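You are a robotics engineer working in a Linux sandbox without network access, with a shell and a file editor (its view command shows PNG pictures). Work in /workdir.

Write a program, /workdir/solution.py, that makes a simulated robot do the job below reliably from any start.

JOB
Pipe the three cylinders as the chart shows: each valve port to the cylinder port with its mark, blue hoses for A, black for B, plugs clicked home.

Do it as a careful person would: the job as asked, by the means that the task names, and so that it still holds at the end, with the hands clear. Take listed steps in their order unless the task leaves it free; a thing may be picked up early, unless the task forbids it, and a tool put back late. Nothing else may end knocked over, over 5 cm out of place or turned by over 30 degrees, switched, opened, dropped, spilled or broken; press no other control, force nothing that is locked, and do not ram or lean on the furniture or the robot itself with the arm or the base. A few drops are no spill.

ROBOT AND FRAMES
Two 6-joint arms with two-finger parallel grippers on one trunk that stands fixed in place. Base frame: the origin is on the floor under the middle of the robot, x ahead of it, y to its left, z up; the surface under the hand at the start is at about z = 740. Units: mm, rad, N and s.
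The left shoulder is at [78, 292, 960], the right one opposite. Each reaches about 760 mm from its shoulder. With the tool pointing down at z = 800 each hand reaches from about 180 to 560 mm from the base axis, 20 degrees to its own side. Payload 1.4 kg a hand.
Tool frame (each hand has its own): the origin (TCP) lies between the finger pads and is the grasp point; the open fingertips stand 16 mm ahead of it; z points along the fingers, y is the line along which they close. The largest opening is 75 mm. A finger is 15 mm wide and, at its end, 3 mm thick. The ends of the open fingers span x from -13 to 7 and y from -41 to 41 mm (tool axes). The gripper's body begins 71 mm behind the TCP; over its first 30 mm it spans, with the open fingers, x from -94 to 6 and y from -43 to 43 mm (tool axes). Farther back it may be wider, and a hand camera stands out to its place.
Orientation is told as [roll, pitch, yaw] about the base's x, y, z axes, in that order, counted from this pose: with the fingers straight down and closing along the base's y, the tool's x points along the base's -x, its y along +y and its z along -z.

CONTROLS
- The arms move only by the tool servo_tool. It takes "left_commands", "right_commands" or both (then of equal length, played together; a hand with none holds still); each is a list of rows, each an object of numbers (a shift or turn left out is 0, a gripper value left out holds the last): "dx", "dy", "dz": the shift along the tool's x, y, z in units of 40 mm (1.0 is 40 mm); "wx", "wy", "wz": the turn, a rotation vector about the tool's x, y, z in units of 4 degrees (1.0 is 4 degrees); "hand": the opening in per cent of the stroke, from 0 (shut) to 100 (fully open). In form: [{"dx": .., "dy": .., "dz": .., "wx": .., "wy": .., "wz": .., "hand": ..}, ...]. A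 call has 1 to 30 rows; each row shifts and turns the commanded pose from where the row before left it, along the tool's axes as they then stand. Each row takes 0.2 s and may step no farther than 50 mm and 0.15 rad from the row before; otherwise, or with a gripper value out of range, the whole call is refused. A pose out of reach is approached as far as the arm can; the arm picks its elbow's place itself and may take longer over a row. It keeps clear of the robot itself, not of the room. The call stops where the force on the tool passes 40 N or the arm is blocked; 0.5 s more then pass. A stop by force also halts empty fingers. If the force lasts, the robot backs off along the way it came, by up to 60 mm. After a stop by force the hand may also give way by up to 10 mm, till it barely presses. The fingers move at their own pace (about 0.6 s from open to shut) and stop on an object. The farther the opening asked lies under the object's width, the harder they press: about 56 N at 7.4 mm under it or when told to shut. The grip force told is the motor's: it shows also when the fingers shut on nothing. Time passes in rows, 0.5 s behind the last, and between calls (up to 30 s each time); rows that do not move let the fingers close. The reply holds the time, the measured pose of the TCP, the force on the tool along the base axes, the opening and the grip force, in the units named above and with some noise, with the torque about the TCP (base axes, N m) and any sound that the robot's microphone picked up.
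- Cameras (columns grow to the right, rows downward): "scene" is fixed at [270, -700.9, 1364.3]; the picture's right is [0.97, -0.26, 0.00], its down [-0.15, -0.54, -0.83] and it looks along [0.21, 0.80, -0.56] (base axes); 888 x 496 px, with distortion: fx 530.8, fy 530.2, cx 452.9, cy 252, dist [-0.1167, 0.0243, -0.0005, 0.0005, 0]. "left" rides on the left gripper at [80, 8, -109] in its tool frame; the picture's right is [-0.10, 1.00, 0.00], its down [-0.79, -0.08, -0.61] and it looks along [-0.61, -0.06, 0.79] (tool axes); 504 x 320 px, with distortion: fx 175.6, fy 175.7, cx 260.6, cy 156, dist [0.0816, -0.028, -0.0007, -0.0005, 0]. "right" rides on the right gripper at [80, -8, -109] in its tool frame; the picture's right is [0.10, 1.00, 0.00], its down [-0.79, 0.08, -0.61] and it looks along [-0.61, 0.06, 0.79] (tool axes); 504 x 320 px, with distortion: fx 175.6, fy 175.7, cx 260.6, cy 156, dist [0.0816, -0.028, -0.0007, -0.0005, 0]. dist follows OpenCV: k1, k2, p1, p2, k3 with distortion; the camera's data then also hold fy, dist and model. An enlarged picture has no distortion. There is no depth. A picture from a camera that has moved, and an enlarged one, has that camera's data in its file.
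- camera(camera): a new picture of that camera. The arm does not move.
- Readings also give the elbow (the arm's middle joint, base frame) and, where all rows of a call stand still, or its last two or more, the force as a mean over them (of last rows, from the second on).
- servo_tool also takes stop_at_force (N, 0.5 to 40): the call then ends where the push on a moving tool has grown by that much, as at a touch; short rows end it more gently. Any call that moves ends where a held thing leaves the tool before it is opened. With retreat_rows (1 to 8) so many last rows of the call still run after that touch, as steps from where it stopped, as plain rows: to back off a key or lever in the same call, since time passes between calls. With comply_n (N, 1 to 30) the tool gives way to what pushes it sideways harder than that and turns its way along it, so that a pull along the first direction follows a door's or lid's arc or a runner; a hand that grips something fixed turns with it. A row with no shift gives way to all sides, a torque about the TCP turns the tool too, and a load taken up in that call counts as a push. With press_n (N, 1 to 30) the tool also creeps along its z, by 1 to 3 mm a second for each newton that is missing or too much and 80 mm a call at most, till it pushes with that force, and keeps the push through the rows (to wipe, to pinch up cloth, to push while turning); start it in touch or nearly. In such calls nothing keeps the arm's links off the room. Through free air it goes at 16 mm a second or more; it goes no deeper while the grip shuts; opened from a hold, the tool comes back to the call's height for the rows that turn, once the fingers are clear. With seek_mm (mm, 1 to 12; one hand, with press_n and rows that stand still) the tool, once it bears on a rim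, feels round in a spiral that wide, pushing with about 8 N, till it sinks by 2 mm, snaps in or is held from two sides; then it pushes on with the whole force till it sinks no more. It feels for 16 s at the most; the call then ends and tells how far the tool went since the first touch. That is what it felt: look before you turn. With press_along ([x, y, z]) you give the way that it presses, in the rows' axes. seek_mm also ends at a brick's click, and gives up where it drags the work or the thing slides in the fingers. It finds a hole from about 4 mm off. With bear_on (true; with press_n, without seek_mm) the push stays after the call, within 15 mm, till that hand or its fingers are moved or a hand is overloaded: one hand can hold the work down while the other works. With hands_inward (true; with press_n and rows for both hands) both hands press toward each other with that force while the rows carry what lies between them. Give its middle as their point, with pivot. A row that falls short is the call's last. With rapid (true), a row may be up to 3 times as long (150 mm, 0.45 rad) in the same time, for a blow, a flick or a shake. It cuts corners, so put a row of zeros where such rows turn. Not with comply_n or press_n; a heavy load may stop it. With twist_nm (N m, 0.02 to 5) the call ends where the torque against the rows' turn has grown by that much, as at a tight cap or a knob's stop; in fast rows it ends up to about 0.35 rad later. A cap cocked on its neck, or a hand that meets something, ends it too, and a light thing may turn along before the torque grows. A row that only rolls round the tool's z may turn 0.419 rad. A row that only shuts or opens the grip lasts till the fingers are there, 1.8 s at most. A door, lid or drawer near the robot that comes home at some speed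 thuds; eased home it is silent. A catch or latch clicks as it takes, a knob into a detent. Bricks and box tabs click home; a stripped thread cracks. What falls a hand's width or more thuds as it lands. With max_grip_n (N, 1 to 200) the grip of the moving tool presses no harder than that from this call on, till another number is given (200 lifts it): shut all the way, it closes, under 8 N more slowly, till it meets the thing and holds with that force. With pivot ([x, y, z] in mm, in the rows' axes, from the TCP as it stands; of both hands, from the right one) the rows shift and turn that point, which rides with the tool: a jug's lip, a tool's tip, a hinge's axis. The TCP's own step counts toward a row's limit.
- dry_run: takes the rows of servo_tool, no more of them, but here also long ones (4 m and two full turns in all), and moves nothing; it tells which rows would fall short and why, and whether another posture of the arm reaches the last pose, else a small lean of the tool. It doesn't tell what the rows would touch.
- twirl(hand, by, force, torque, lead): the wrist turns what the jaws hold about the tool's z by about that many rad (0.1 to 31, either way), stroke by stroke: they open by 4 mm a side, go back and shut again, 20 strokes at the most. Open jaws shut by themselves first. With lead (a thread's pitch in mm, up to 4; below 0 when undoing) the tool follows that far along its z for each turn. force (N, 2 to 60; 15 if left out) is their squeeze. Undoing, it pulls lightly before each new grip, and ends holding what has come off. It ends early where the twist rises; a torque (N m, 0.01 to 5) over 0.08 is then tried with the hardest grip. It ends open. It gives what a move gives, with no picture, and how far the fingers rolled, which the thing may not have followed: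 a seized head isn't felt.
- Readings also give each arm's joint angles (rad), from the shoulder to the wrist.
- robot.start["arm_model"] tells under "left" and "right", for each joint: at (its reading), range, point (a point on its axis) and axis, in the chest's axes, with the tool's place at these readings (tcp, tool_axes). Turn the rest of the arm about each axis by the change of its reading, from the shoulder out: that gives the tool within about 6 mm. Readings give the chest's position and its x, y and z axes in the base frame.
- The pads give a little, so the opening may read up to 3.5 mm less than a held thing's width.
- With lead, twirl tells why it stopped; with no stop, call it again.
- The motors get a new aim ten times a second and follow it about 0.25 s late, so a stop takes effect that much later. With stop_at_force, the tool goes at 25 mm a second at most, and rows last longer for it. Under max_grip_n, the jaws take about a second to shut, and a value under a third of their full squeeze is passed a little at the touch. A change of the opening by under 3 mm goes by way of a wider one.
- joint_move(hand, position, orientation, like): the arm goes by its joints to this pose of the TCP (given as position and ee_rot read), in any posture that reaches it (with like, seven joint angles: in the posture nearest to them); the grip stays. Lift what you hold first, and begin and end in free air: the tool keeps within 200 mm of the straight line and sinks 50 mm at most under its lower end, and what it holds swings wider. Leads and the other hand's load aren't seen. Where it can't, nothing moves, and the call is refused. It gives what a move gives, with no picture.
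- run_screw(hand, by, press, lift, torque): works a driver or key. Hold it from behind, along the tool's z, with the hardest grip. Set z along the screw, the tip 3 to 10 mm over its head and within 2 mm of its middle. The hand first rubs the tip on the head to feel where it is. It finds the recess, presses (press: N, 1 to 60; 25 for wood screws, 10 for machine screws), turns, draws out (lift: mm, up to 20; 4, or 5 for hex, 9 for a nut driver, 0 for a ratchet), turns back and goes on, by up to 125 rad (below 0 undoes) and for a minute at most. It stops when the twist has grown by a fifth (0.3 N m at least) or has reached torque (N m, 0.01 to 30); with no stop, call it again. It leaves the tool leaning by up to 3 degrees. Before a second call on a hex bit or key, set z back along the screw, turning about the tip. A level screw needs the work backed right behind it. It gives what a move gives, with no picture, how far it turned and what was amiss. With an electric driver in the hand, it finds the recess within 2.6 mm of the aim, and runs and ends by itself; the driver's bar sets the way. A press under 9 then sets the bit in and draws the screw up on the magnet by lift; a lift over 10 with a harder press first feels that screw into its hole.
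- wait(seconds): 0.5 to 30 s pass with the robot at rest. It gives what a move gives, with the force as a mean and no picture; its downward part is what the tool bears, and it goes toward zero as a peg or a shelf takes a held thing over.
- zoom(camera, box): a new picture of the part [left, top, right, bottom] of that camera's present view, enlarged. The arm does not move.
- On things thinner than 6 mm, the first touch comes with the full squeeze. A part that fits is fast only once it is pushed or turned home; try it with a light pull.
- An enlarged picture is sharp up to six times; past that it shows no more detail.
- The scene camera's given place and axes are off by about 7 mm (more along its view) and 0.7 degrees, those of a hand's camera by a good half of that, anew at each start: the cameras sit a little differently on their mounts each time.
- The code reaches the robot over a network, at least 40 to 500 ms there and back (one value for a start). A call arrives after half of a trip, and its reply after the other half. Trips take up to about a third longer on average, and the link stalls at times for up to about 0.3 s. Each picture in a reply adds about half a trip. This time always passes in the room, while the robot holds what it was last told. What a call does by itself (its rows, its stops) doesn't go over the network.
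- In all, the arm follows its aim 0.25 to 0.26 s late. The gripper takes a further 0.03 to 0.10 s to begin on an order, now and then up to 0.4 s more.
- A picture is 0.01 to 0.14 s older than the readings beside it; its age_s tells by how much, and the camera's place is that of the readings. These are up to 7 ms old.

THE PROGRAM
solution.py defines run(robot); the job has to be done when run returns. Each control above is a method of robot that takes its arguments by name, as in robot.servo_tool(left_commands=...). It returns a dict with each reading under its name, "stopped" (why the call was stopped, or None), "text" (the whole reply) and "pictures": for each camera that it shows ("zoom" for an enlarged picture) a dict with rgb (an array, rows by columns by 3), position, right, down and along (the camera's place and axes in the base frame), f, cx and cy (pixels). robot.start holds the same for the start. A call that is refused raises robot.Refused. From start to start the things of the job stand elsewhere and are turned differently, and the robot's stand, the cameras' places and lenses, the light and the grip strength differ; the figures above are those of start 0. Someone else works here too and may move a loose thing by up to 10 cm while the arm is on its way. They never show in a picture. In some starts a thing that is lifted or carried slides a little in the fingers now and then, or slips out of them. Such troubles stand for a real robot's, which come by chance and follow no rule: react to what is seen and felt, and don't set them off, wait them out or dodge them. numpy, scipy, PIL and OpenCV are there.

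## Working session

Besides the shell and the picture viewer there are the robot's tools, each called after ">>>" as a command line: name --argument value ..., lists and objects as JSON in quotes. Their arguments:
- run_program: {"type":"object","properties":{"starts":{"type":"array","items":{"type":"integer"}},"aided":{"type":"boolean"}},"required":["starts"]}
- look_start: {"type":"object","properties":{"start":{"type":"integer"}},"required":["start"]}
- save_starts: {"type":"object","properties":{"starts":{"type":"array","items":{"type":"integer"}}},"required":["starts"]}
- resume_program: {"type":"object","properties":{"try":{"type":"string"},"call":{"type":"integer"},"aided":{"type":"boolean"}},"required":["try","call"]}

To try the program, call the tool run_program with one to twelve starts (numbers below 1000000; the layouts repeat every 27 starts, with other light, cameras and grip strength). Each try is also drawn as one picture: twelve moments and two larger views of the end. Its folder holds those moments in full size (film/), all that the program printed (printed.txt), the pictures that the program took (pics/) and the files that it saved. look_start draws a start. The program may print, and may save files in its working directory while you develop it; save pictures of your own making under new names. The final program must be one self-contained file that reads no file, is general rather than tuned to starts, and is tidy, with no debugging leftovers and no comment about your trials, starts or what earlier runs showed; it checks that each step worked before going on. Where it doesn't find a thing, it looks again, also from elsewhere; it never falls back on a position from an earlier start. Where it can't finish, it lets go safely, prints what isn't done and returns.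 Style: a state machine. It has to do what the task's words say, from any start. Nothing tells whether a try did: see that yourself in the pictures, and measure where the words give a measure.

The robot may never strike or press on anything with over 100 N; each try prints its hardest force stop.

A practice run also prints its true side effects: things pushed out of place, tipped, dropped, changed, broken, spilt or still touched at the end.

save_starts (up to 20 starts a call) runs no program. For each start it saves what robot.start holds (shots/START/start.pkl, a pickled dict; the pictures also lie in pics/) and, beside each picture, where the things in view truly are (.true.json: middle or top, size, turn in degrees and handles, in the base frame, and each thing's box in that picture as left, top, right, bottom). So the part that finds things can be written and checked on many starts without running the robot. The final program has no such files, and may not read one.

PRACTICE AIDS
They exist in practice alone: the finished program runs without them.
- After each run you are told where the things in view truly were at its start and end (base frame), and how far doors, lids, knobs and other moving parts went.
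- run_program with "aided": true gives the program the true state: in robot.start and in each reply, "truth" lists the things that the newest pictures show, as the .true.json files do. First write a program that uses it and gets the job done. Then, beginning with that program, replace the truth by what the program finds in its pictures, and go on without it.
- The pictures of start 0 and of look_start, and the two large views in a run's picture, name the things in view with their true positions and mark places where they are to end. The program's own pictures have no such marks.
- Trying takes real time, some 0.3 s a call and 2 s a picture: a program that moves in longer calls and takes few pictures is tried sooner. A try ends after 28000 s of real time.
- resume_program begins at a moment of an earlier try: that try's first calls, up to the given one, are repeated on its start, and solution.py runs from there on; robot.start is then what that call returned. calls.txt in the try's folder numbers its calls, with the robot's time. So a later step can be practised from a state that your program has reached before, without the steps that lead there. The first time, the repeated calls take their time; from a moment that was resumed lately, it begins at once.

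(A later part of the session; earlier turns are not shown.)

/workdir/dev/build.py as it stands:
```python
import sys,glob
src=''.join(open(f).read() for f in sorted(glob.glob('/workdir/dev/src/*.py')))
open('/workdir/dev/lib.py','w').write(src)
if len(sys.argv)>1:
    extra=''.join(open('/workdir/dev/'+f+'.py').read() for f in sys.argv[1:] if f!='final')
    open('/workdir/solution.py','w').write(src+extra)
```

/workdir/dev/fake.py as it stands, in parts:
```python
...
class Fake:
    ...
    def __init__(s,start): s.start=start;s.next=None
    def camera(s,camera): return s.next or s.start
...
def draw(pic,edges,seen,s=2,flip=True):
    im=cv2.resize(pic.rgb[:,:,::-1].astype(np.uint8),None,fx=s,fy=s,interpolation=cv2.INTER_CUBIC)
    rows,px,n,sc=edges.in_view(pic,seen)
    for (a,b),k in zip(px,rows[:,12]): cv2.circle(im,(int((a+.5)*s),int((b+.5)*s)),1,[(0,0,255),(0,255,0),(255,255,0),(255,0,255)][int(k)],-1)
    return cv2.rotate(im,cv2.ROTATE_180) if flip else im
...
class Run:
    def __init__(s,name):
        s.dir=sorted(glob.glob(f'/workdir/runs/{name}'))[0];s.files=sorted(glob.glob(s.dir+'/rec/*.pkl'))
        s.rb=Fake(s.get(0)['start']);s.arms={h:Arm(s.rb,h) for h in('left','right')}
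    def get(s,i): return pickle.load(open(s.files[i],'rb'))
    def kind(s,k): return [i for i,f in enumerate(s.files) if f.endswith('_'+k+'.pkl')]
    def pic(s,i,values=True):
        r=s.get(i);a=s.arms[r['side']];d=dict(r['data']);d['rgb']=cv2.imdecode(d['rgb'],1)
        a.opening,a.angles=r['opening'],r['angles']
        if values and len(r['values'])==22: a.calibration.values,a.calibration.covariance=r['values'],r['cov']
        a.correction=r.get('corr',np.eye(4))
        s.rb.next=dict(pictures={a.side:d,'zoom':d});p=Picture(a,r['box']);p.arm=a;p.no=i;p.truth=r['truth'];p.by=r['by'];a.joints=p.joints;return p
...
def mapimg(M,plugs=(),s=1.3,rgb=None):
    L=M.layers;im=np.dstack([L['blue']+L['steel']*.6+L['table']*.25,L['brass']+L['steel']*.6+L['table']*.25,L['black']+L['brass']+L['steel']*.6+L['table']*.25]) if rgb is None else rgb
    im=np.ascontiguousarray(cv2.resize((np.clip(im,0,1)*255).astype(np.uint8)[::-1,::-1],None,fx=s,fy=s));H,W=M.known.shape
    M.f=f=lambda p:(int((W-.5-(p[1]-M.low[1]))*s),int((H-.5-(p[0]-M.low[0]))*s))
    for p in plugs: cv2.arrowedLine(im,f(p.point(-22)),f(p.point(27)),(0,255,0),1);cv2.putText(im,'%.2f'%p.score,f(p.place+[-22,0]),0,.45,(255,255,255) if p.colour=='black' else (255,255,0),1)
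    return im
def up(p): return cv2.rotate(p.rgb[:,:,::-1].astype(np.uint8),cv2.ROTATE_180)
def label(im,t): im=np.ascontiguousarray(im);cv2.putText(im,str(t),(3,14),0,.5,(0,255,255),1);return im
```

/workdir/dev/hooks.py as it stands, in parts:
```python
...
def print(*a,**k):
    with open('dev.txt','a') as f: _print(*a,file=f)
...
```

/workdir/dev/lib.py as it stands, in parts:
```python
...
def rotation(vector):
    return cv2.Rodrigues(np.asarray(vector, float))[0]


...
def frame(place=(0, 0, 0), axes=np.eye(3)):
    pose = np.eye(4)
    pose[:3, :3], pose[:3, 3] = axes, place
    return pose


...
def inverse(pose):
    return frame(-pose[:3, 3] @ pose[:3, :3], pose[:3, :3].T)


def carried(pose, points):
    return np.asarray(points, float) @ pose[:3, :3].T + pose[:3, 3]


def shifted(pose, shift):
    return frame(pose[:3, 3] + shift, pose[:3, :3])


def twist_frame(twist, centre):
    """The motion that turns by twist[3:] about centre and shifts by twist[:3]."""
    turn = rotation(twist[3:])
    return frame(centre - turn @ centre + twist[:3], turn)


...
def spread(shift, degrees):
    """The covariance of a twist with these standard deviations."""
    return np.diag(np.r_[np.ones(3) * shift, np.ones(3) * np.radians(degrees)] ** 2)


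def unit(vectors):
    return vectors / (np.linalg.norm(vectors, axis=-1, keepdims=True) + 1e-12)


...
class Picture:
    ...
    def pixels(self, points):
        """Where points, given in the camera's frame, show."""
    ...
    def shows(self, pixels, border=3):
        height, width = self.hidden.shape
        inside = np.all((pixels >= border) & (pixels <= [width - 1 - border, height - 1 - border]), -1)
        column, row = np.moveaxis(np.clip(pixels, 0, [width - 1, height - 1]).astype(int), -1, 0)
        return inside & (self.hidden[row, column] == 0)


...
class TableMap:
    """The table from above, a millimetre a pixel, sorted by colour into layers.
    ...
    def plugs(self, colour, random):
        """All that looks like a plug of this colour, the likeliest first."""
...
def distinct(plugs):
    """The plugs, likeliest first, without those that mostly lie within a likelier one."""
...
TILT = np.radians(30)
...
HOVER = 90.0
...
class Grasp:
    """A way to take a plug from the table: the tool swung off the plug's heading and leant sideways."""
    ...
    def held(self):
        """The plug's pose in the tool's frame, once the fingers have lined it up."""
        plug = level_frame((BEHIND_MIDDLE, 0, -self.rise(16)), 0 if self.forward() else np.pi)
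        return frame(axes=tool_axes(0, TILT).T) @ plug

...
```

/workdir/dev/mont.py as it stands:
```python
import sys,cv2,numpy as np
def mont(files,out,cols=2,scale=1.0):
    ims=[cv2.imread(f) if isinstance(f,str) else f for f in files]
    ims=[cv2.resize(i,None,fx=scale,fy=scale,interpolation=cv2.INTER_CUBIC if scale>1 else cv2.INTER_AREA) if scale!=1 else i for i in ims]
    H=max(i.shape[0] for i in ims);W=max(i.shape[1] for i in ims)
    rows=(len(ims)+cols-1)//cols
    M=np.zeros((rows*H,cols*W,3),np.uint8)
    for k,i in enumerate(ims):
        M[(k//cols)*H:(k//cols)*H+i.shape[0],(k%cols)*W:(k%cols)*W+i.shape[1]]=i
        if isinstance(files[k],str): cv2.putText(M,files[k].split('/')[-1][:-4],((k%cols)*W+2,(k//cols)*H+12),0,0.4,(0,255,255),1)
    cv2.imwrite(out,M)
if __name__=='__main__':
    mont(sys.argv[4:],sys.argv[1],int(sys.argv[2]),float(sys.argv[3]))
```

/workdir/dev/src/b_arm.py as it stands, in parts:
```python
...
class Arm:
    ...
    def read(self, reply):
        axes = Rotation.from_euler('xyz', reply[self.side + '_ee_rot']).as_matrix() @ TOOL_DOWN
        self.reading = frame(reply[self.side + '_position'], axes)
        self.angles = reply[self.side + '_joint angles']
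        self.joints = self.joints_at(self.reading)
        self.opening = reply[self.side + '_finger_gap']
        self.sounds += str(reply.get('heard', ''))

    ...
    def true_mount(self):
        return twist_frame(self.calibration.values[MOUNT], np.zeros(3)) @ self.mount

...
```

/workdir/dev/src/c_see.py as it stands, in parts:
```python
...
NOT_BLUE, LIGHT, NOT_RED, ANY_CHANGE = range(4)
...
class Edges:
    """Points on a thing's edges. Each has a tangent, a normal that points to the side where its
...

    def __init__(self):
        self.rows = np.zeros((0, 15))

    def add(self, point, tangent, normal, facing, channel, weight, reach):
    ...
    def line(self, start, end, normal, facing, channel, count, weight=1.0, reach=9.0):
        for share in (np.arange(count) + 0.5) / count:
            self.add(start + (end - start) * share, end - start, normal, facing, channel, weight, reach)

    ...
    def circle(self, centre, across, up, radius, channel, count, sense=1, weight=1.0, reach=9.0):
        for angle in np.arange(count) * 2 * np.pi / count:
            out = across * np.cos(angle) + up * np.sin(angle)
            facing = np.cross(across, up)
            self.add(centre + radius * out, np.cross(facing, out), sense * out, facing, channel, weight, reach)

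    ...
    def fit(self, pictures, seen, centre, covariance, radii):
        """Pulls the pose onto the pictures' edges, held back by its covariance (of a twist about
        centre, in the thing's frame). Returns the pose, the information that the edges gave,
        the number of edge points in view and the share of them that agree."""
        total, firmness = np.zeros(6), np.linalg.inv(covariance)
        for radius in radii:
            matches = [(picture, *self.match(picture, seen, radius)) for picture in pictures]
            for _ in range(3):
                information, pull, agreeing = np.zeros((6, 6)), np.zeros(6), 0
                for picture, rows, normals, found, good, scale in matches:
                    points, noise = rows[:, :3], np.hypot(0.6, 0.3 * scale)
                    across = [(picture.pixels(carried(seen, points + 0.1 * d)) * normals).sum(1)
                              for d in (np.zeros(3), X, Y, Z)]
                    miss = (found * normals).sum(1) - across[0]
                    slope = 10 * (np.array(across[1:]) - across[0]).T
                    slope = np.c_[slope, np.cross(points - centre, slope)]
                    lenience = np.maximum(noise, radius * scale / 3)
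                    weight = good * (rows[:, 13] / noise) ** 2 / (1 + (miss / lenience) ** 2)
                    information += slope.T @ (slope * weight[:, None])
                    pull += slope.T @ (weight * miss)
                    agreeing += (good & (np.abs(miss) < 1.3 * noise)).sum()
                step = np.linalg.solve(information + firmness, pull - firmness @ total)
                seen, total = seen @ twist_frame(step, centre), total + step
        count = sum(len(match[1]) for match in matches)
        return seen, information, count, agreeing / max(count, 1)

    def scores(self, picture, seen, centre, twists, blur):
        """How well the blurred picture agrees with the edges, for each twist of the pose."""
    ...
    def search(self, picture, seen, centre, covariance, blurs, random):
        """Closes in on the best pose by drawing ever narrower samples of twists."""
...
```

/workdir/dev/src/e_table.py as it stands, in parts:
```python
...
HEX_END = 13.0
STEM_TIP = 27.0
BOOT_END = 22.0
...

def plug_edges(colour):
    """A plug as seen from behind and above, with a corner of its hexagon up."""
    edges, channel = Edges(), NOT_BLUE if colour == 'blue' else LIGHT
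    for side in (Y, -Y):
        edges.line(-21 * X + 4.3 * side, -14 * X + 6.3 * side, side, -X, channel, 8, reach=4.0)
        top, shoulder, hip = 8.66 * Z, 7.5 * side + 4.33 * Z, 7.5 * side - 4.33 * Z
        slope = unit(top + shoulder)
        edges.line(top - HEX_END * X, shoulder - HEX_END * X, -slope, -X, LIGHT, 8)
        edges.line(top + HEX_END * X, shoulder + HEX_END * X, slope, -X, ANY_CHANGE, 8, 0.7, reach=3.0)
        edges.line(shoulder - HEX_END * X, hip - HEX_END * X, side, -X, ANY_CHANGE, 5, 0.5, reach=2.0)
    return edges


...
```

View /workdir/v/a.png

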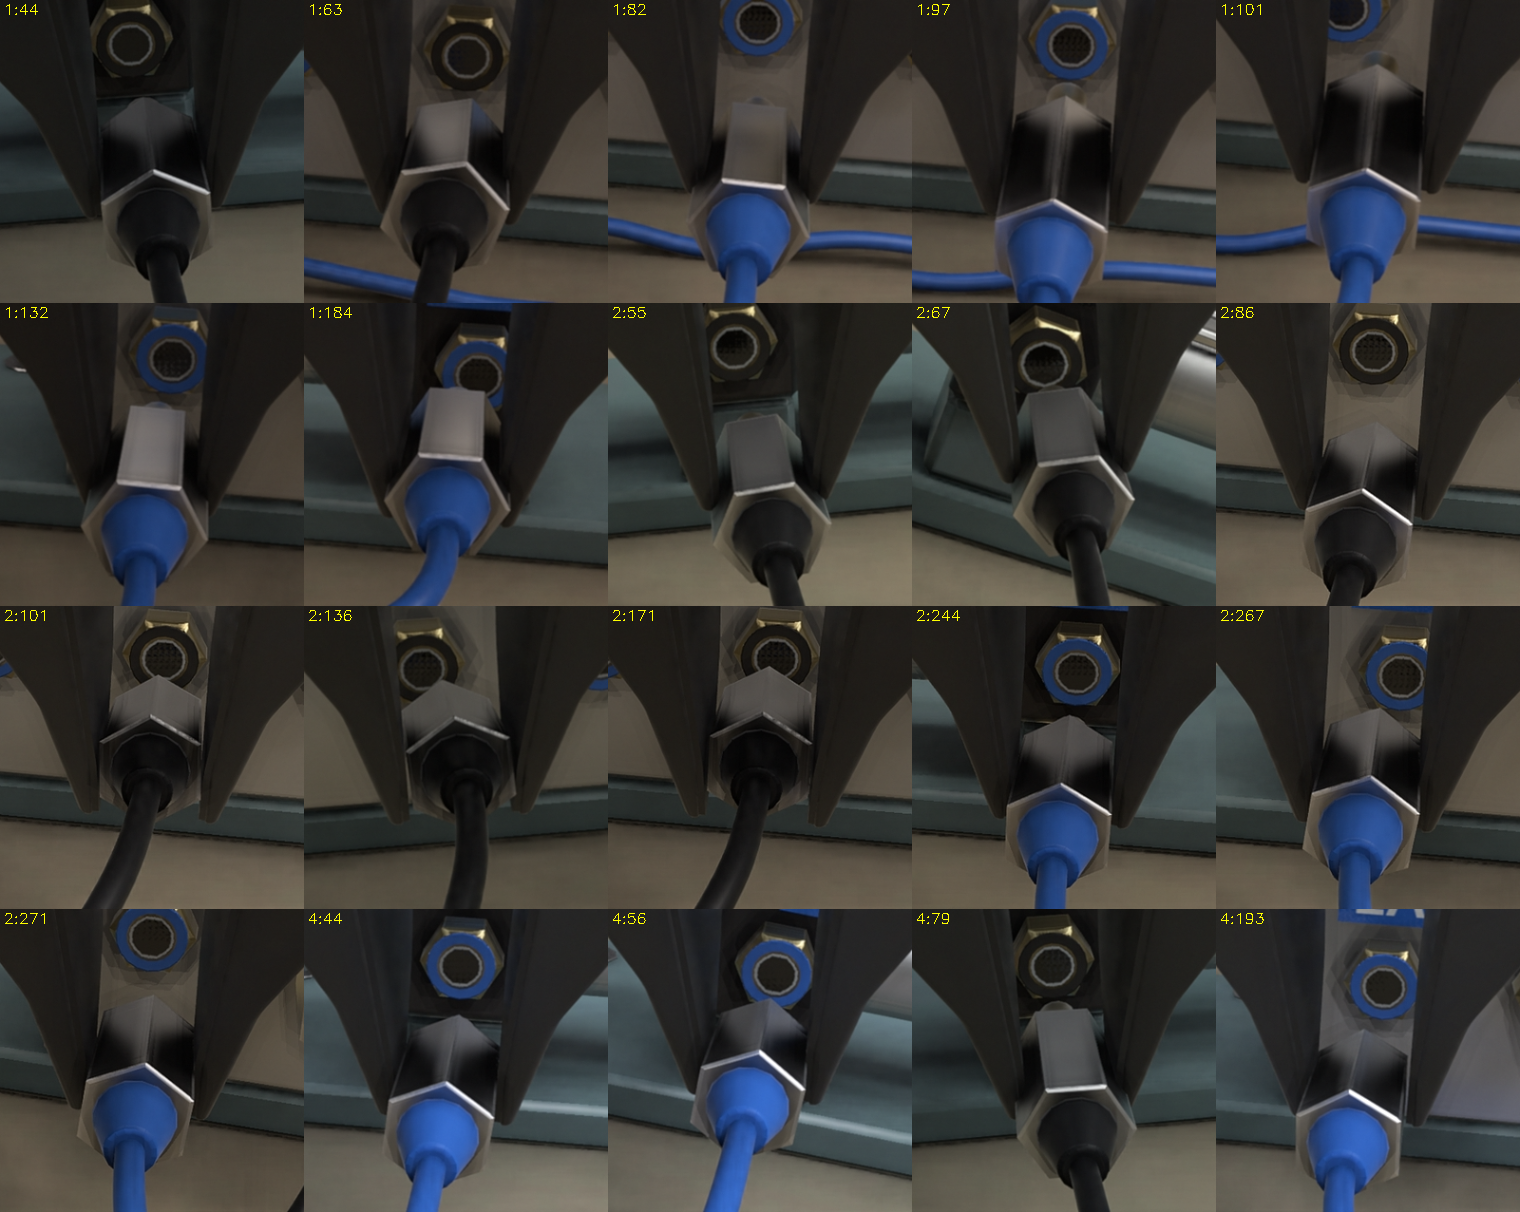

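```bash
cd /workdir/dev; cat > t24.py <<'E'
from fake import *
ORG={'0':(516,50),'1':(466.5,-100),'2':(466.5,-100),'4':(466.5,-150)}
R=Run('020_start1');print([t for t in R.get(63)['truth'] if 'plug' in t['name']][:1])
for n in'0124':
    R=Run('020_start'+n);o=np.r_[ORG[n],740];last=None
    L={l['nos'][-1]:l for l in map(R.get,R.kind('loc'))}
    for i in R.kind('pic'):
        r=R.get(i)
        if r['by'] in('align','release') and r['data']['f']>900:
            p=R.pic(i);a=p.arm;cam=L[i]['camera'] if i in L else a.camera()
            if cam is None: continue
            tool=cam@inverse(a.true_mount());T=[t for t in r['truth'] if 'plug' in t['name']]
            nom=tool@Grasp(a,None).held();T=[t for t in T if np.linalg.norm(t['centre']-o-nom[:3,3])<20]
            if not T: continue
            t=T[0];est=R.get(i+1)['held'];e=tool@est
            tl=[v for k,v in t.items() if 'tilt' in k]
            if r['by']=='align' and last==r['port'] and 0: continue
            print(n,i,r['by'][:3],'gap %.1f'%r['opening'],'true-nom',np.round(t['centre']-o-carried(nom,2.5*X),1),'tilt',tl,'| est-nom',np.round(carried(e,2.5*X)-carried(nom,2.5*X),1),'pitch %.0f tool %.0f'%(np.degrees(-e[2,0]),np.degrees(-nom[2,0])))
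E
python3 t24.py
```

```text
[{'name': 'blue hose plug', 'centre': [257.0, 90.0, 748.0], 'size': [17.0, 15.0, 49.0], 'yaw': -1.0, 'tilt': 90, 'foot_top_z': [740.0, 755.0]}]
1 82 ali gap 13.8 true-nom [-1.3  0.3 -5.4] tilt [91] | est-nom [-6.8 -0.2  4.3] pitch -20 tool 1
1 97 ali gap 15.9 true-nom [-4.7 -0.1 -1.2] tilt [101] | est-nom [-0.4  0.9 -5.3] pitch -5 tool 1
1 101 ali gap 15.9 true-nom [-4.1  0.8 -1.4] tilt [95] | est-nom [ 1.6  0.9 -6.8] pitch -0 tool 6
1 105 ali gap 15.9 true-nom [-3.9  1.  -0.9] tilt [95] | est-nom [ 0.2  0.8 -6.3] pitch 1 tool 7
1 109 ali gap 15.9 true-nom [-3.8  0.3 -1.6] tilt [96] | est-nom [ 2.1  0.7 -7.2] pitch -1 tool 6
1 113 ali gap 15.9 true-nom [-4.3  0.  -0.7] tilt [95] | est-nom [ 2.2  0.3 -7.3] pitch -1 tool 7
1 117 ali gap 15.9 true-nom [-4.1  0.3 -0.9] tilt [94] | est-nom [ 0.7 -0.1 -4.5] pitch -5 tool 7
1 132 ali gap 14.0 true-nom [-3.3 -0.1 -3.8] tilt [91] | est-nom [-0.7  0.1 -4.5] pitch -2 tool 0
1 136 rel gap 14.0 true-nom [-3.2  0.  -2.9] tilt [88] | est-nom [-1.  -0.5 -4.4] pitch 1 tool 3
1 184 ali gap 14.0 true-nom [-0.6 -0.1 -0. ] tilt [90] | est-nom [-2.7  0.3  1.4] pitch 0 tool -0
2 244 ali gap 16.0 true-nom [-1.9 -0.7 -4.2] tilt [90] | est-nom [-1.1 -0.6 -4.2] pitch 0 tool 0
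2 248 ali gap 16.0 true-nom [-1.1 -0.7 -4.3] tilt [90] | est-nom [ 0.2 -0.7 -4.9] pitch 0 tool 1
2 252 rel gap 16.0 true-nom [-4.5  2.2 -2.4] tilt [89] | est-nom [ 0.2 -0.8 -4.9] pitch 0 tool 1
2 267 ali gap 15.7 true-nom [-4.7 -0.5 -1. ] tilt [91] | est-nom [-3.3 -1.6 -1.2] pitch -2 tool -1
2 271 ali gap 15.7 true-nom [-4.4 -1.2 -1. ] tilt [88] | est-nom [-4.7 -1.2  4.4] pitch -13 tool 2
4 44 ali gap 15.9 true-nom [-7.2 -0.1 -1. ] tilt [90] | est-nom [-3.7  0.6 -2.5] pitch -1 tool 0
4 48 ali gap 15.9 true-nom [-6.9 -0.  -1.1] tilt [87] | est-nom [-3.   0.3 -2.8] pitch 2 tool 1
4 52 ali gap 15.9 true-nom [-6.4  0.3 -1.2] tilt [89] | est-nom [-3.   0.3 -2.9] pitch -0 tool -1
4 56 ali gap 15.8 true-nom [-6.4  0.6 -1.1] tilt [86] | est-nom [-5.5  0.2 -1.8] pitch 3 tool -1
4 60 ali gap 15.7 true-nom [-6.6 -0.3 -1.4] tilt [88] | est-nom [-8.1 -0.  -1.2] pitch 2 tool -4
4 64 ali gap 15.7 true-nom [-6.7  0.2 -2. ] tilt [90] | est-nom [-8.2 -0.  -1.4] pitch 0 tool -6
4 125 ali gap 15.6 true-nom [-0.9  0.4 -0.1] tilt [87] | est-nom [-1.6 -0.8  0.5] pitch 1 tool 0
4 129 rel gap 15.6 true-nom [-2.4  0.3 -0.1] tilt [87] | est-nom [-1.6 -0.9  0.5] pitch 1 tool -0
4 144 ali gap 15.4 true-nom [-0.   0.2  0.2] tilt [91] | est-nom [0.4 0.3 0. ] pitch -1 tool 0
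4 148 rel gap 15.4 true-nom [0.3 1.5 0.3] tilt [90] | est-nom [ 0.4  0.3 -0. ] pitch -0 tool 1
4 163 ali gap 16.0 true-nom [-2.5 -0.1 -1.1] tilt [90] | est-nom [-2.5  0.2 -1.6] pitch -0 tool -0
4 167 rel gap 16.0 true-nom [-3.7  0.4 -0.8] tilt [90] | est-nom [-2.5  0.3 -1.6] pitch 0 tool 0
4 193 ali gap 15.9 true-nom [-7.5  0.3 -2.8] tilt [89] | est-nom [-3.9 -0.2 -0.6] pitch -12 tool -0
```

```bash
cd /workdir/dev; cat > t25.py <<'E'
from fake import *
ims=[]
for n,i in(('1',97),('1',132),('2',267),('4',144),('2',101),('1',63)):
    R=Run('020_start'+n);p=R.pic(i);im=up(p)[60:320,152:352];im=(255*(im/255.)**.65).astype(np.uint8)
    ims.append(label(cv2.resize(im,None,fx=2.4,fy=2.4,interpolation=cv2.INTER_CUBIC),n+':%d'%i))
mont(ims,'/workdir/v/a.png',3)
E
python3 t25.py
```

```text
(no output)
```

View /workdir/v/a.png

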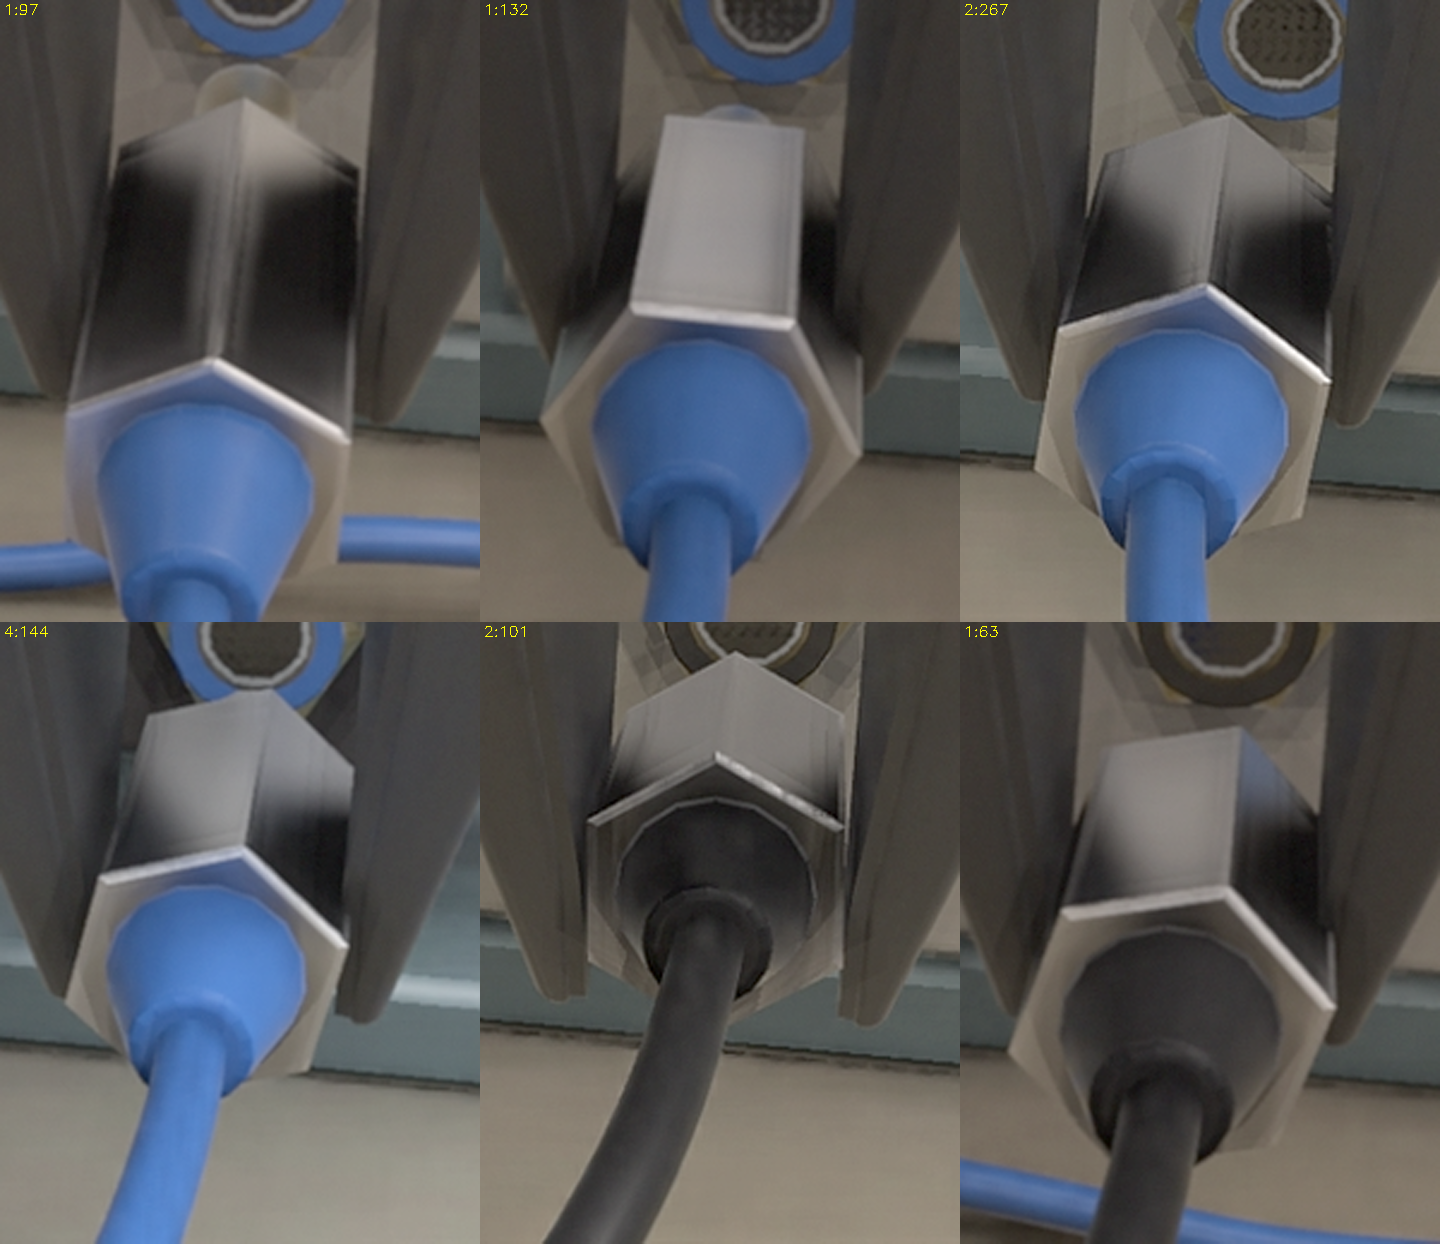

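```bash
cd /workdir/dev; cat >> fake.py <<'E'
def survey_at(R,first):
    ids=[i for i in R.kind('pic') if i>=first][:7];ps=[R.pic(i) for i in ids];a=ps[0].arm
    l=R.get([i for i in R.kind('loc') if i>first][0]);a.calibration.values,a.correction=l['values'],l['corr']
    views=[(p,a.camera(p.joints)) for p in ps[::-1]];M=TableMap(views,(-330,-560),(20,560));M.views=views;M.plugged=R.get(first)['plugged'];M.truth=ps[0].truth;return M
def surveys(R): return [i for i in R.kind('pic') if (r:=R.get(i))['by']=='survey' and r['box'] is None]
def rgbmap(M):
    H,W=M.known.shape;xs,ys=np.meshgrid(np.arange(H)+M.low[0],np.arange(W)+M.low[1],indexing='ij');pts=np.dstack([xs,ys,np.full(xs.shape,8.)]);col=np.zeros(pts.shape,np.float32)
    for p,cam in M.views[::-1]:
        px=p.pixels(carried(inverse(cam),pts)).astype(np.float32);sh=p.shows(px,1);col[sh]=cv2.remap(p.rgb,px,None,cv2.INTER_LINEAR)[sh]
    return (col[...,::-1]/255)**.8
E
cat > sv.py <<'E'
from fake import *
ims=[];rnd=np.random.default_rng(0)
for arg in sys.argv[1:]:
    n,k=arg.split(':');R=Run(n);S=surveys(R);first=S[int(k)] if int(k)<0 else [s for s in S if s>=int(k)][0]
    M=survey_at(R,first);P=[p for p in distinct(M.plugs('blue',rnd)+M.plugs('black',rnd)) if p.score>.5]
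    ims.append(label(mapimg(M,P,1.4,rgbmap(M))[:410,120:-120],'%s %d'%(n,first)))
mont(ims,'/workdir/v/a.png',1)
E
python3 sv.py 020_start0:50 020_start1:190 020_start4:-1
```

```text
(no output)
```

View /workdir/v/a.png

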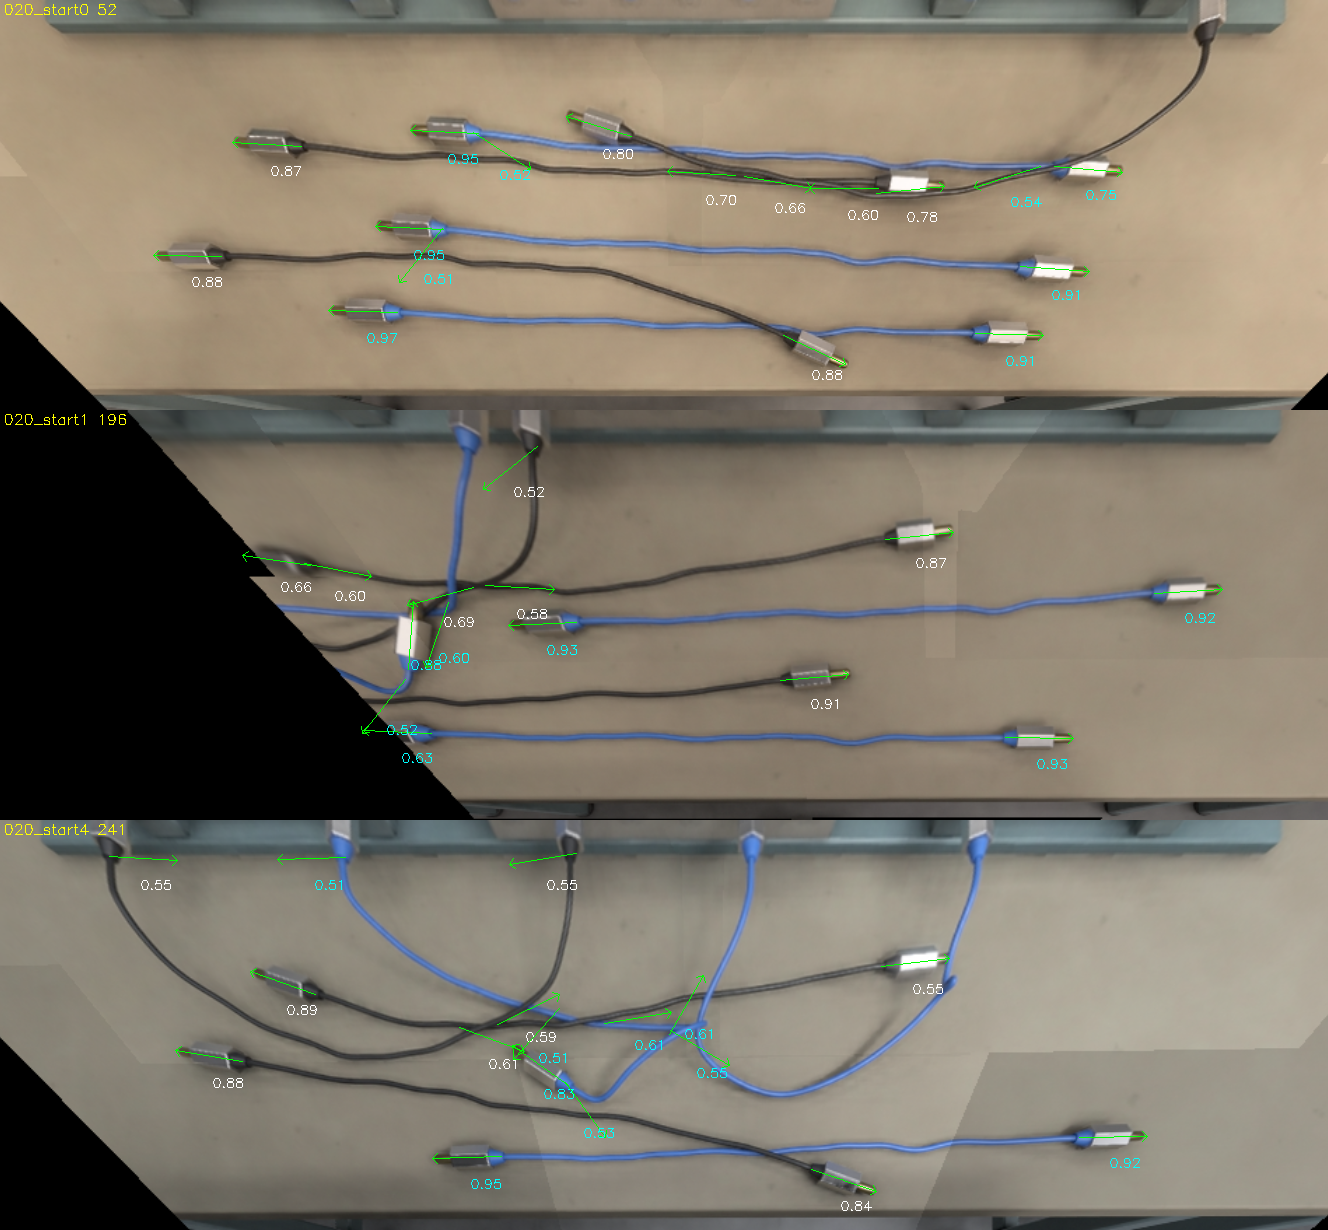

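```bash
cd /workdir/dev; python3 - <<'E'
def sub(f,a,b,n=1):
    s=open(f).read();assert s.count(a)>=1,(f,a);open(f,'w').write(s.replace(a,b) if n==0 else s.replace(a,b,n))
f='src/c_see.py'
sub(f,"""    def __init__(self):
        self.rows = np.zeros((0, 15))
""","""    def __init__(self, tolerance=0.3):
        self.rows, self.tolerance = np.zeros((0, 15)), tolerance
""")
sub(f,"np.hypot(0.6, 0.3 * scale)","np.hypot(0.6, self.tolerance * scale)")
s=open('src/e_table.py').read();a=s.index('def plug_edges');open('src/e_table.py','w').write(s[:a])
open('src/e_zplug.py','w').write('''# ---------------------------------------------------------------- a plug from close by

HEX_CORNER = 8.66
BOOT_RADII = (6.2, 3.8)
STEM_RADIUS = 3.3
PLUG_PROFILE = ((-BOOT_END - 0.01, -BOOT_END, -HEX_END, 0.01 - HEX_END, HEX_END, HEX_END + 0.01, STEM_TIP, STEM_TIP + 0.01),
                (2.5, BOOT_RADII[1], BOOT_RADII[0], 7.4, 7.4, STEM_RADIUS, STEM_RADIUS, 0))


def radial(angle):
    return np.cos(angle) * Z + np.sin(angle) * Y


def plug_edges(colour, roll, eye):
    """The edges of a plug, its hexagon rolled so far, that show from this point of its frame."""
    edges, channel, none = Edges(0.12), NOT_BLUE if colour == 'blue' else LIGHT, np.zeros(3)
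    for angle in roll + np.arange(6) * np.pi / 3:
        first, second = HEX_CORNER * radial(angle), HEX_CORNER * radial(angle + np.pi / 3)
        face, neighbour = radial(angle + np.pi / 6), radial(angle - np.pi / 6)
        facing, rear, front = face @ eye > 7.5, -HEX_END * X, HEX_END * X
        if facing:
            edges.line(rear + first, rear + second, -face, none, LIGHT, 7)
            edges.line(front + first, front + second, face, none, ANY_CHANGE, 7, 0.8)
        else:
            edges.line(rear + first, rear + second, face, none, ANY_CHANGE, 5, 0.6)
        if facing or neighbour @ eye > 7.5:
            edges.line(rear + first, front + first, unit(np.cross(X, eye)), none, ANY_CHANGE, 6, 0.4)
    edges.circle(-HEX_END * X, Y, Z, BOOT_RADII[0], channel, 28)
    edges.circle(-BOOT_END * X, Y, Z, BOOT_RADII[1], ANY_CHANGE, 14, weight=0.6)
    edges.circle(STEM_TIP * X, Y, Z, STEM_RADIUS, ANY_CHANGE, 10, weight=0.5)
    taper, bearing = (BOOT_RADII[0] - BOOT_RADII[1]) / (BOOT_END - HEX_END), np.arctan2(eye[1], eye[2])
    grazing = np.arccos(np.clip((BOOT_RADII[0] + taper * (eye[0] + HEX_END)) / np.hypot(*eye[1:]), -1, 1))
    for side in (1, -1):
        out = radial(bearing + side * grazing)
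        edges.line(BOOT_RADII[0] * out - HEX_END * X, BOOT_RADII[1] * out - BOOT_END * X, out, none, channel, 7)
        out = STEM_RADIUS * radial(bearing + side * np.pi / 2)
        edges.line(out + HEX_END * X, out + STEM_TIP * X, out, none, ANY_CHANGE, 6, 0.6)
    points = edges.rows[:, None, :3]
    rays = points + unit(eye - points) * np.arange(0.5, 40)[:, None]
    covered = np.linalg.norm(rays[..., 1:], axis=-1) < np.interp(rays[..., 0], *PLUG_PROFILE) - 0.15
    edges.rows = edges.rows[~covered.any(1)]
    return edges


def fit_plug(arm, picture, colour, expected, doubt, random):
    """The pose of a plug in the camera's frame, near the expected one, and how well its edges agree.
    The doubt is that of a twist about the middle of the hexagon's rear face."""
    centre, fits = -HEX_END * X, []
    for roll in np.arange(5) * np.pi / 15:
        edges = plug_edges(colour, roll, inverse(expected)[:3, 3])
        twists = random.multivariate_normal(np.zeros(6), doubt, 2500)
        for twist in twists[np.argsort(-edges.scores(picture, expected, centre, twists, 0.8))[:3]]:
            seen = expected @ twist_frame(twist, centre)
            seen = edges.search(picture, seen, centre, np.minimum(doubt / 4, spread(2, 4)), (0.7, 0.5, 0.35), random)
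            edges = plug_edges(colour, roll, inverse(seen)[:3, 3])
            seen, _, _, share = edges.fit([picture], seen, centre, doubt + spread(0, [6, 0, 0]), (0.9, 0.6, 0.4))
            strength = edges.scores(picture, seen, centre, np.zeros((1, 6)), 0.15)[0] / edges.rows[:, 13].sum()
            fits.append((strength * share, share, seen))
    return max(fits, key=lambda fit: fit[0])
''')
E
python3 build.py; cat > held_data.py <<'E'
from fake import *
ORG={0:(516,50),1:(466.5,-100),2:(466.5,-100),4:(466.5,-150)}
def origin(R):
    n=int(R.dir.split('start')[-1])%27
    if n in ORG: return np.r_[ORG[n],740]
    v=np.mean([R.get(R.kind('loc')[k])['values'][:2] for k in(4,9)],0);return np.r_[min((466.5,516),key=lambda x:abs(x-v[0])),50*np.round(v[1]/50),740]
def truth_pose(t,o):
    A=rotation(Z*np.radians(t['yaw']+90))@rotation(Y*np.radians(90-t['tilt']));return frame(t['centre']-o-2.5*A[:,0],A)
def cases(runs,kinds):
  for n in runs:
    R=Run(n);o=origin(R);Ls=[R.get(i) for i in R.kind('loc')];L={l['nos'][-1]:l for l in Ls}
    for i in R.kind('pic'):
        r=R.get(i)
        if r['by'] in kinds and r['box'] is not None and (r['data']['f']>900 or r['by']=='pick'):
            p=R.pic(i);a=p.arm;cam=L[i]['camera'] if i in L else a.camera()
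            if cam is None: continue
            tool=cam@inverse(a.true_mount());nom=tool@Grasp(a,None).held()
            if r['by']=='pick': nom=shifted(nom,tool[:3,:3]@[np.sin(TILT),0,np.cos(TILT)]*HOVER)
            T=[truth_pose(t,o) for t in r['truth'] or [] if 'plug' in t['name'] and t['name'].startswith(r['colour'])];T=[t for t in T if np.linalg.norm((t-nom)[:3,3])<22]
            yield n[1:3]+'_'+n.split('start')[1]+':%d'%i,p,cam,nom,(T[0] if T else None),r
E
cat > t26.py <<'E'
from held_data import *
import time,lib
rnd=np.random.default_rng(0);ims=[];E=[];t0=time.time();n=0
for name,p,cam,nom,T,r in cases(['020_start'+k for k in'0124'],('align',)):
    p.hidden[:]=0;exp=inverse(cam)@shifted(nom,[-2,0,-1]);n+=1
    q,sh,seen=fit_plug(p.arm,p,r['colour'],exp,spread([4.5,.8,3],[3,8,2]),rnd);e=cam@seen
    out='%s %s q%.1f sh%.2f '%(name,r['colour'][:3],q,sh)+'est %s pitch %.0f'%(np.round(e[:3,3]-nom[:3,3],1),np.degrees(-e[2,0]))
    if T is not None: d=np.r_[e[:3,3]-T[:3,3],np.degrees(T[2,0]-e[2,0]),np.degrees(e[1,0]-T[1,0])];E.append(d);out+=' ERR %s'%np.round(d,1)
    if T is None and n%2: continue
    print(out)
print(np.mean(E,0),np.std(E,0),(time.time()-t0)/n)
E
python3 t26.py
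```

```text
20_1:44 bla q6.1 sh0.68 est [-0.5 -0.3 -2.5] pitch -1
20_1:82 blu q3.5 sh0.40 est [-1.4  0.6 -0.2] pitch -20 ERR [ -0.1   0.3   5.3 -19.    0.4]
20_1:97 blu q8.8 sh0.76 est [-2.7  0.3 -2.9] pitch -10 ERR [ -2.9   1.1  -1.2   0.6 -17. ]
20_1:101 blu q8.4 sh0.74 est [-2.6  0.2 -2.9] pitch -5 ERR [ -3.5   0.   -1.   -0.  -12.7]
20_1:105 blu q8.3 sh0.74 est [-2.8  0.2 -2.7] pitch -4 ERR [ -3.8  -0.2  -1.3   0.5 -13.4]
20_1:109 blu q7.8 sh0.71 est [-2.3  0.  -3.2] pitch -6 ERR [ -3.4   0.5  -1.    0.3 -15.2]
20_1:113 blu q8.6 sh0.75 est [-2.7 -0.1 -3. ] pitch -5 ERR [ -3.3   0.6  -1.8   0.1 -15.2]
20_1:117 blu q8.1 sh0.72 est [-2.2 -0.1 -3.3] pitch -4 ERR [ -3.    0.2  -1.9  -0.3 -13.6]
20_1:132 blu q8.2 sh0.69 est [-1.7 -0.2 -4.3] pitch -1 ERR [ -3.1   1.   -0.5   0.  -27.9]
20_1:184 blu q10.4 sh0.74 est [-0.1  0.   0.3] pitch -0 ERR [ -2.2   2.6   0.3  -0.3 -56.4]
20_2:59 bla q9.2 sh0.78 est [-1.9 -2.1 -5.3] pitch -1
20_2:67 bla q9.6 sh0.79 est [-2.1 -2.7 -5.1] pitch -1
20_2:101 bla q5.5 sh0.57 est [ 8.8 -0.2  0.7] pitch 6
20_2:109 bla q6.0 sh0.64 est [ 1.1 -0.8  3.4] pitch -2
20_2:117 bla q7.2 sh0.72 est [ 1.3 -0.8  3.2] pitch -5
20_2:136 bla q6.6 sh0.67 est [ 6.9 -0.4  0.7] pitch 7
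20_2:144 bla q6.4 sh0.68 est [ 5.3 -0.4  1.3] pitch 7
20_2:152 bla q5.8 sh0.70 est [ 4.2 -0.2  1.7] pitch 7
20_2:171 bla q6.9 sh0.72 est [ 2.4 -0.9  4. ] pitch 4
20_2:179 bla q6.8 sh0.69 est [ 2.6 -1.1  4.1] pitch -3
20_2:187 bla q6.0 sh0.61 est [ 6.9 -0.7  2.6] pitch -1
20_2:206 bla q2.0 sh0.43 est [ 1.7 -0.4 -4.5] pitch 8
20_2:214 bla q5.4 sh0.61 est [ 7.6 -0.9  1.5] pitch 1
20_2:244 blu q9.8 sh0.75 est [-0.5 -0.6 -4.5] pitch 0 ERR [ 1.4  0.1 -0.3  0.1 -0.1]
20_2:248 blu q9.9 sh0.77 est [-0.5 -0.7 -4.6] pitch 0 ERR [ 0.6 -0.  -0.2  0.5 -0.1]
20_2:267 blu q8.1 sh0.68 est [-3.8 -1.1 -1.3] pitch -1 ERR [ 0.9 -0.6 -0.3 -0.1 -0.9]
20_2:271 blu q6.2 sh0.55 est [-5.4 -0.7  3.9] pitch -13 ERR [ -1.    0.5   4.9 -14.6   1.1]
20_4:44 blu q9.6 sh0.77 est [-5.8  0.4 -1.7] pitch 0 ERR [ 1.4  0.5 -0.6  0.1 -0. ]
20_4:48 blu q10.9 sh0.83 est [-5.7  0.2 -1.5] pitch 3 ERR [ 1.1  0.3 -0.5 -0.2 -0.3]
20_4:52 blu q10.4 sh0.79 est [-5.7  0.3 -1.7] pitch 1 ERR [ 0.6 -0.1 -0.6 -0.4  0.3]
20_4:56 blu q5.6 sh0.51 est [-8.   0.7  4.4] pitch -15 ERR [ -1.6   0.1   5.3 -18.5   1.8]
20_4:60 blu q6.0 sh0.54 est [-7.3  0.6  2.7] pitch -13 ERR [ -0.7   0.9   3.9 -14.7   2.8]
20_4:64 blu q7.9 sh0.65 est [-8.4  0.5  2.5] pitch -13 ERR [ -1.7   0.2   4.3 -13.2   2. ]
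20_4:106 bla q9.4 sh0.82 est [-3.   0.4 -0.9] pitch 0
20_4:125 blu q7.8 sh0.62 est [-1.5  0.   2.7] pitch -7 ERR [-0.6 -0.1  2.7 -9.8 -6.4]
20_4:144 blu q11.5 sh0.79 est [ 0.5  0.4 -0.1] pitch -1 ERR [ 0.5  0.4 -0.2 -0.4 -3.1]
20_4:163 blu q11.7 sh0.84 est [-0.9  0.3 -2.2] pitch -1 ERR [ 1.6  0.4 -1.2 -0.6 -0. ]
20_4:193 blu q8.2 sh0.63 est [-8.2 -0.   0.4] pitch -10 ERR [ -0.6  -0.3   3.1 -10.6  -1. ]
[-1.01  0.36  0.75 -4.37 -7.61] [ 1.8   0.62  2.4   6.84 13.14] 1.767328730335942
```

```bash
cd /workdir/dev; python3 - <<'E'
s=open('src/e_zplug.py').read()
s=s.replace("fits.append((strength * share, share, seen))","fits.append((strength * share, share, seen, edges))");open('src/e_zplug.py','w').write(s)
s=open('held_data.py').read()
s=s.replace("A=rotation(Z*np.radians(t['yaw']+90))@rotation(Y*np.radians(90-t['tilt']));return frame(t['centre']-o-2.5*A[:,0],A)","A=rotation(Z*h)@rotation(Y*np.radians(90-t['tilt']));return frame(t['centre']-o-2.5*A[:,0],A)").replace("def truth_pose(t,o)","def truth_pose(t,o,h)").replace("truth_pose(t,o) for","truth_pose(t,o,np.arctan2(nom[1,0],nom[0,0])) for")
open('held_data.py','w').write(s)
E
python3 build.py; cat > t27.py <<'E'
from held_data import *
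rnd=np.random.default_rng(0);ims=[]
for name,p,cam,nom,T,r in cases(['020_start'+k for k in'124'],('align',)):
    if name not in('20_1:97','20_4:144','20_4:56','20_2:101','20_2:171','20_1:44'): continue
    p.hidden[:]=0;exp=inverse(cam)@shifted(nom,[-2,0,-1])
    q,sh,seen,edges=fit_plug(p.arm,p,r['colour'],exp,spread([4.5,.8,3],[3,8,2]),rnd)
    p.rgb=255*(p.rgb/255)**.65;s=2.4;im=draw(p,edges,seen,s)[int(60*s):,int(152*s):int(352*s)];ims.append(label(im,name+' %.1f'%q))
mont(ims,'/workdir/v/a.png',3)
E
python3 t27.py
```

```text
(no output)
```

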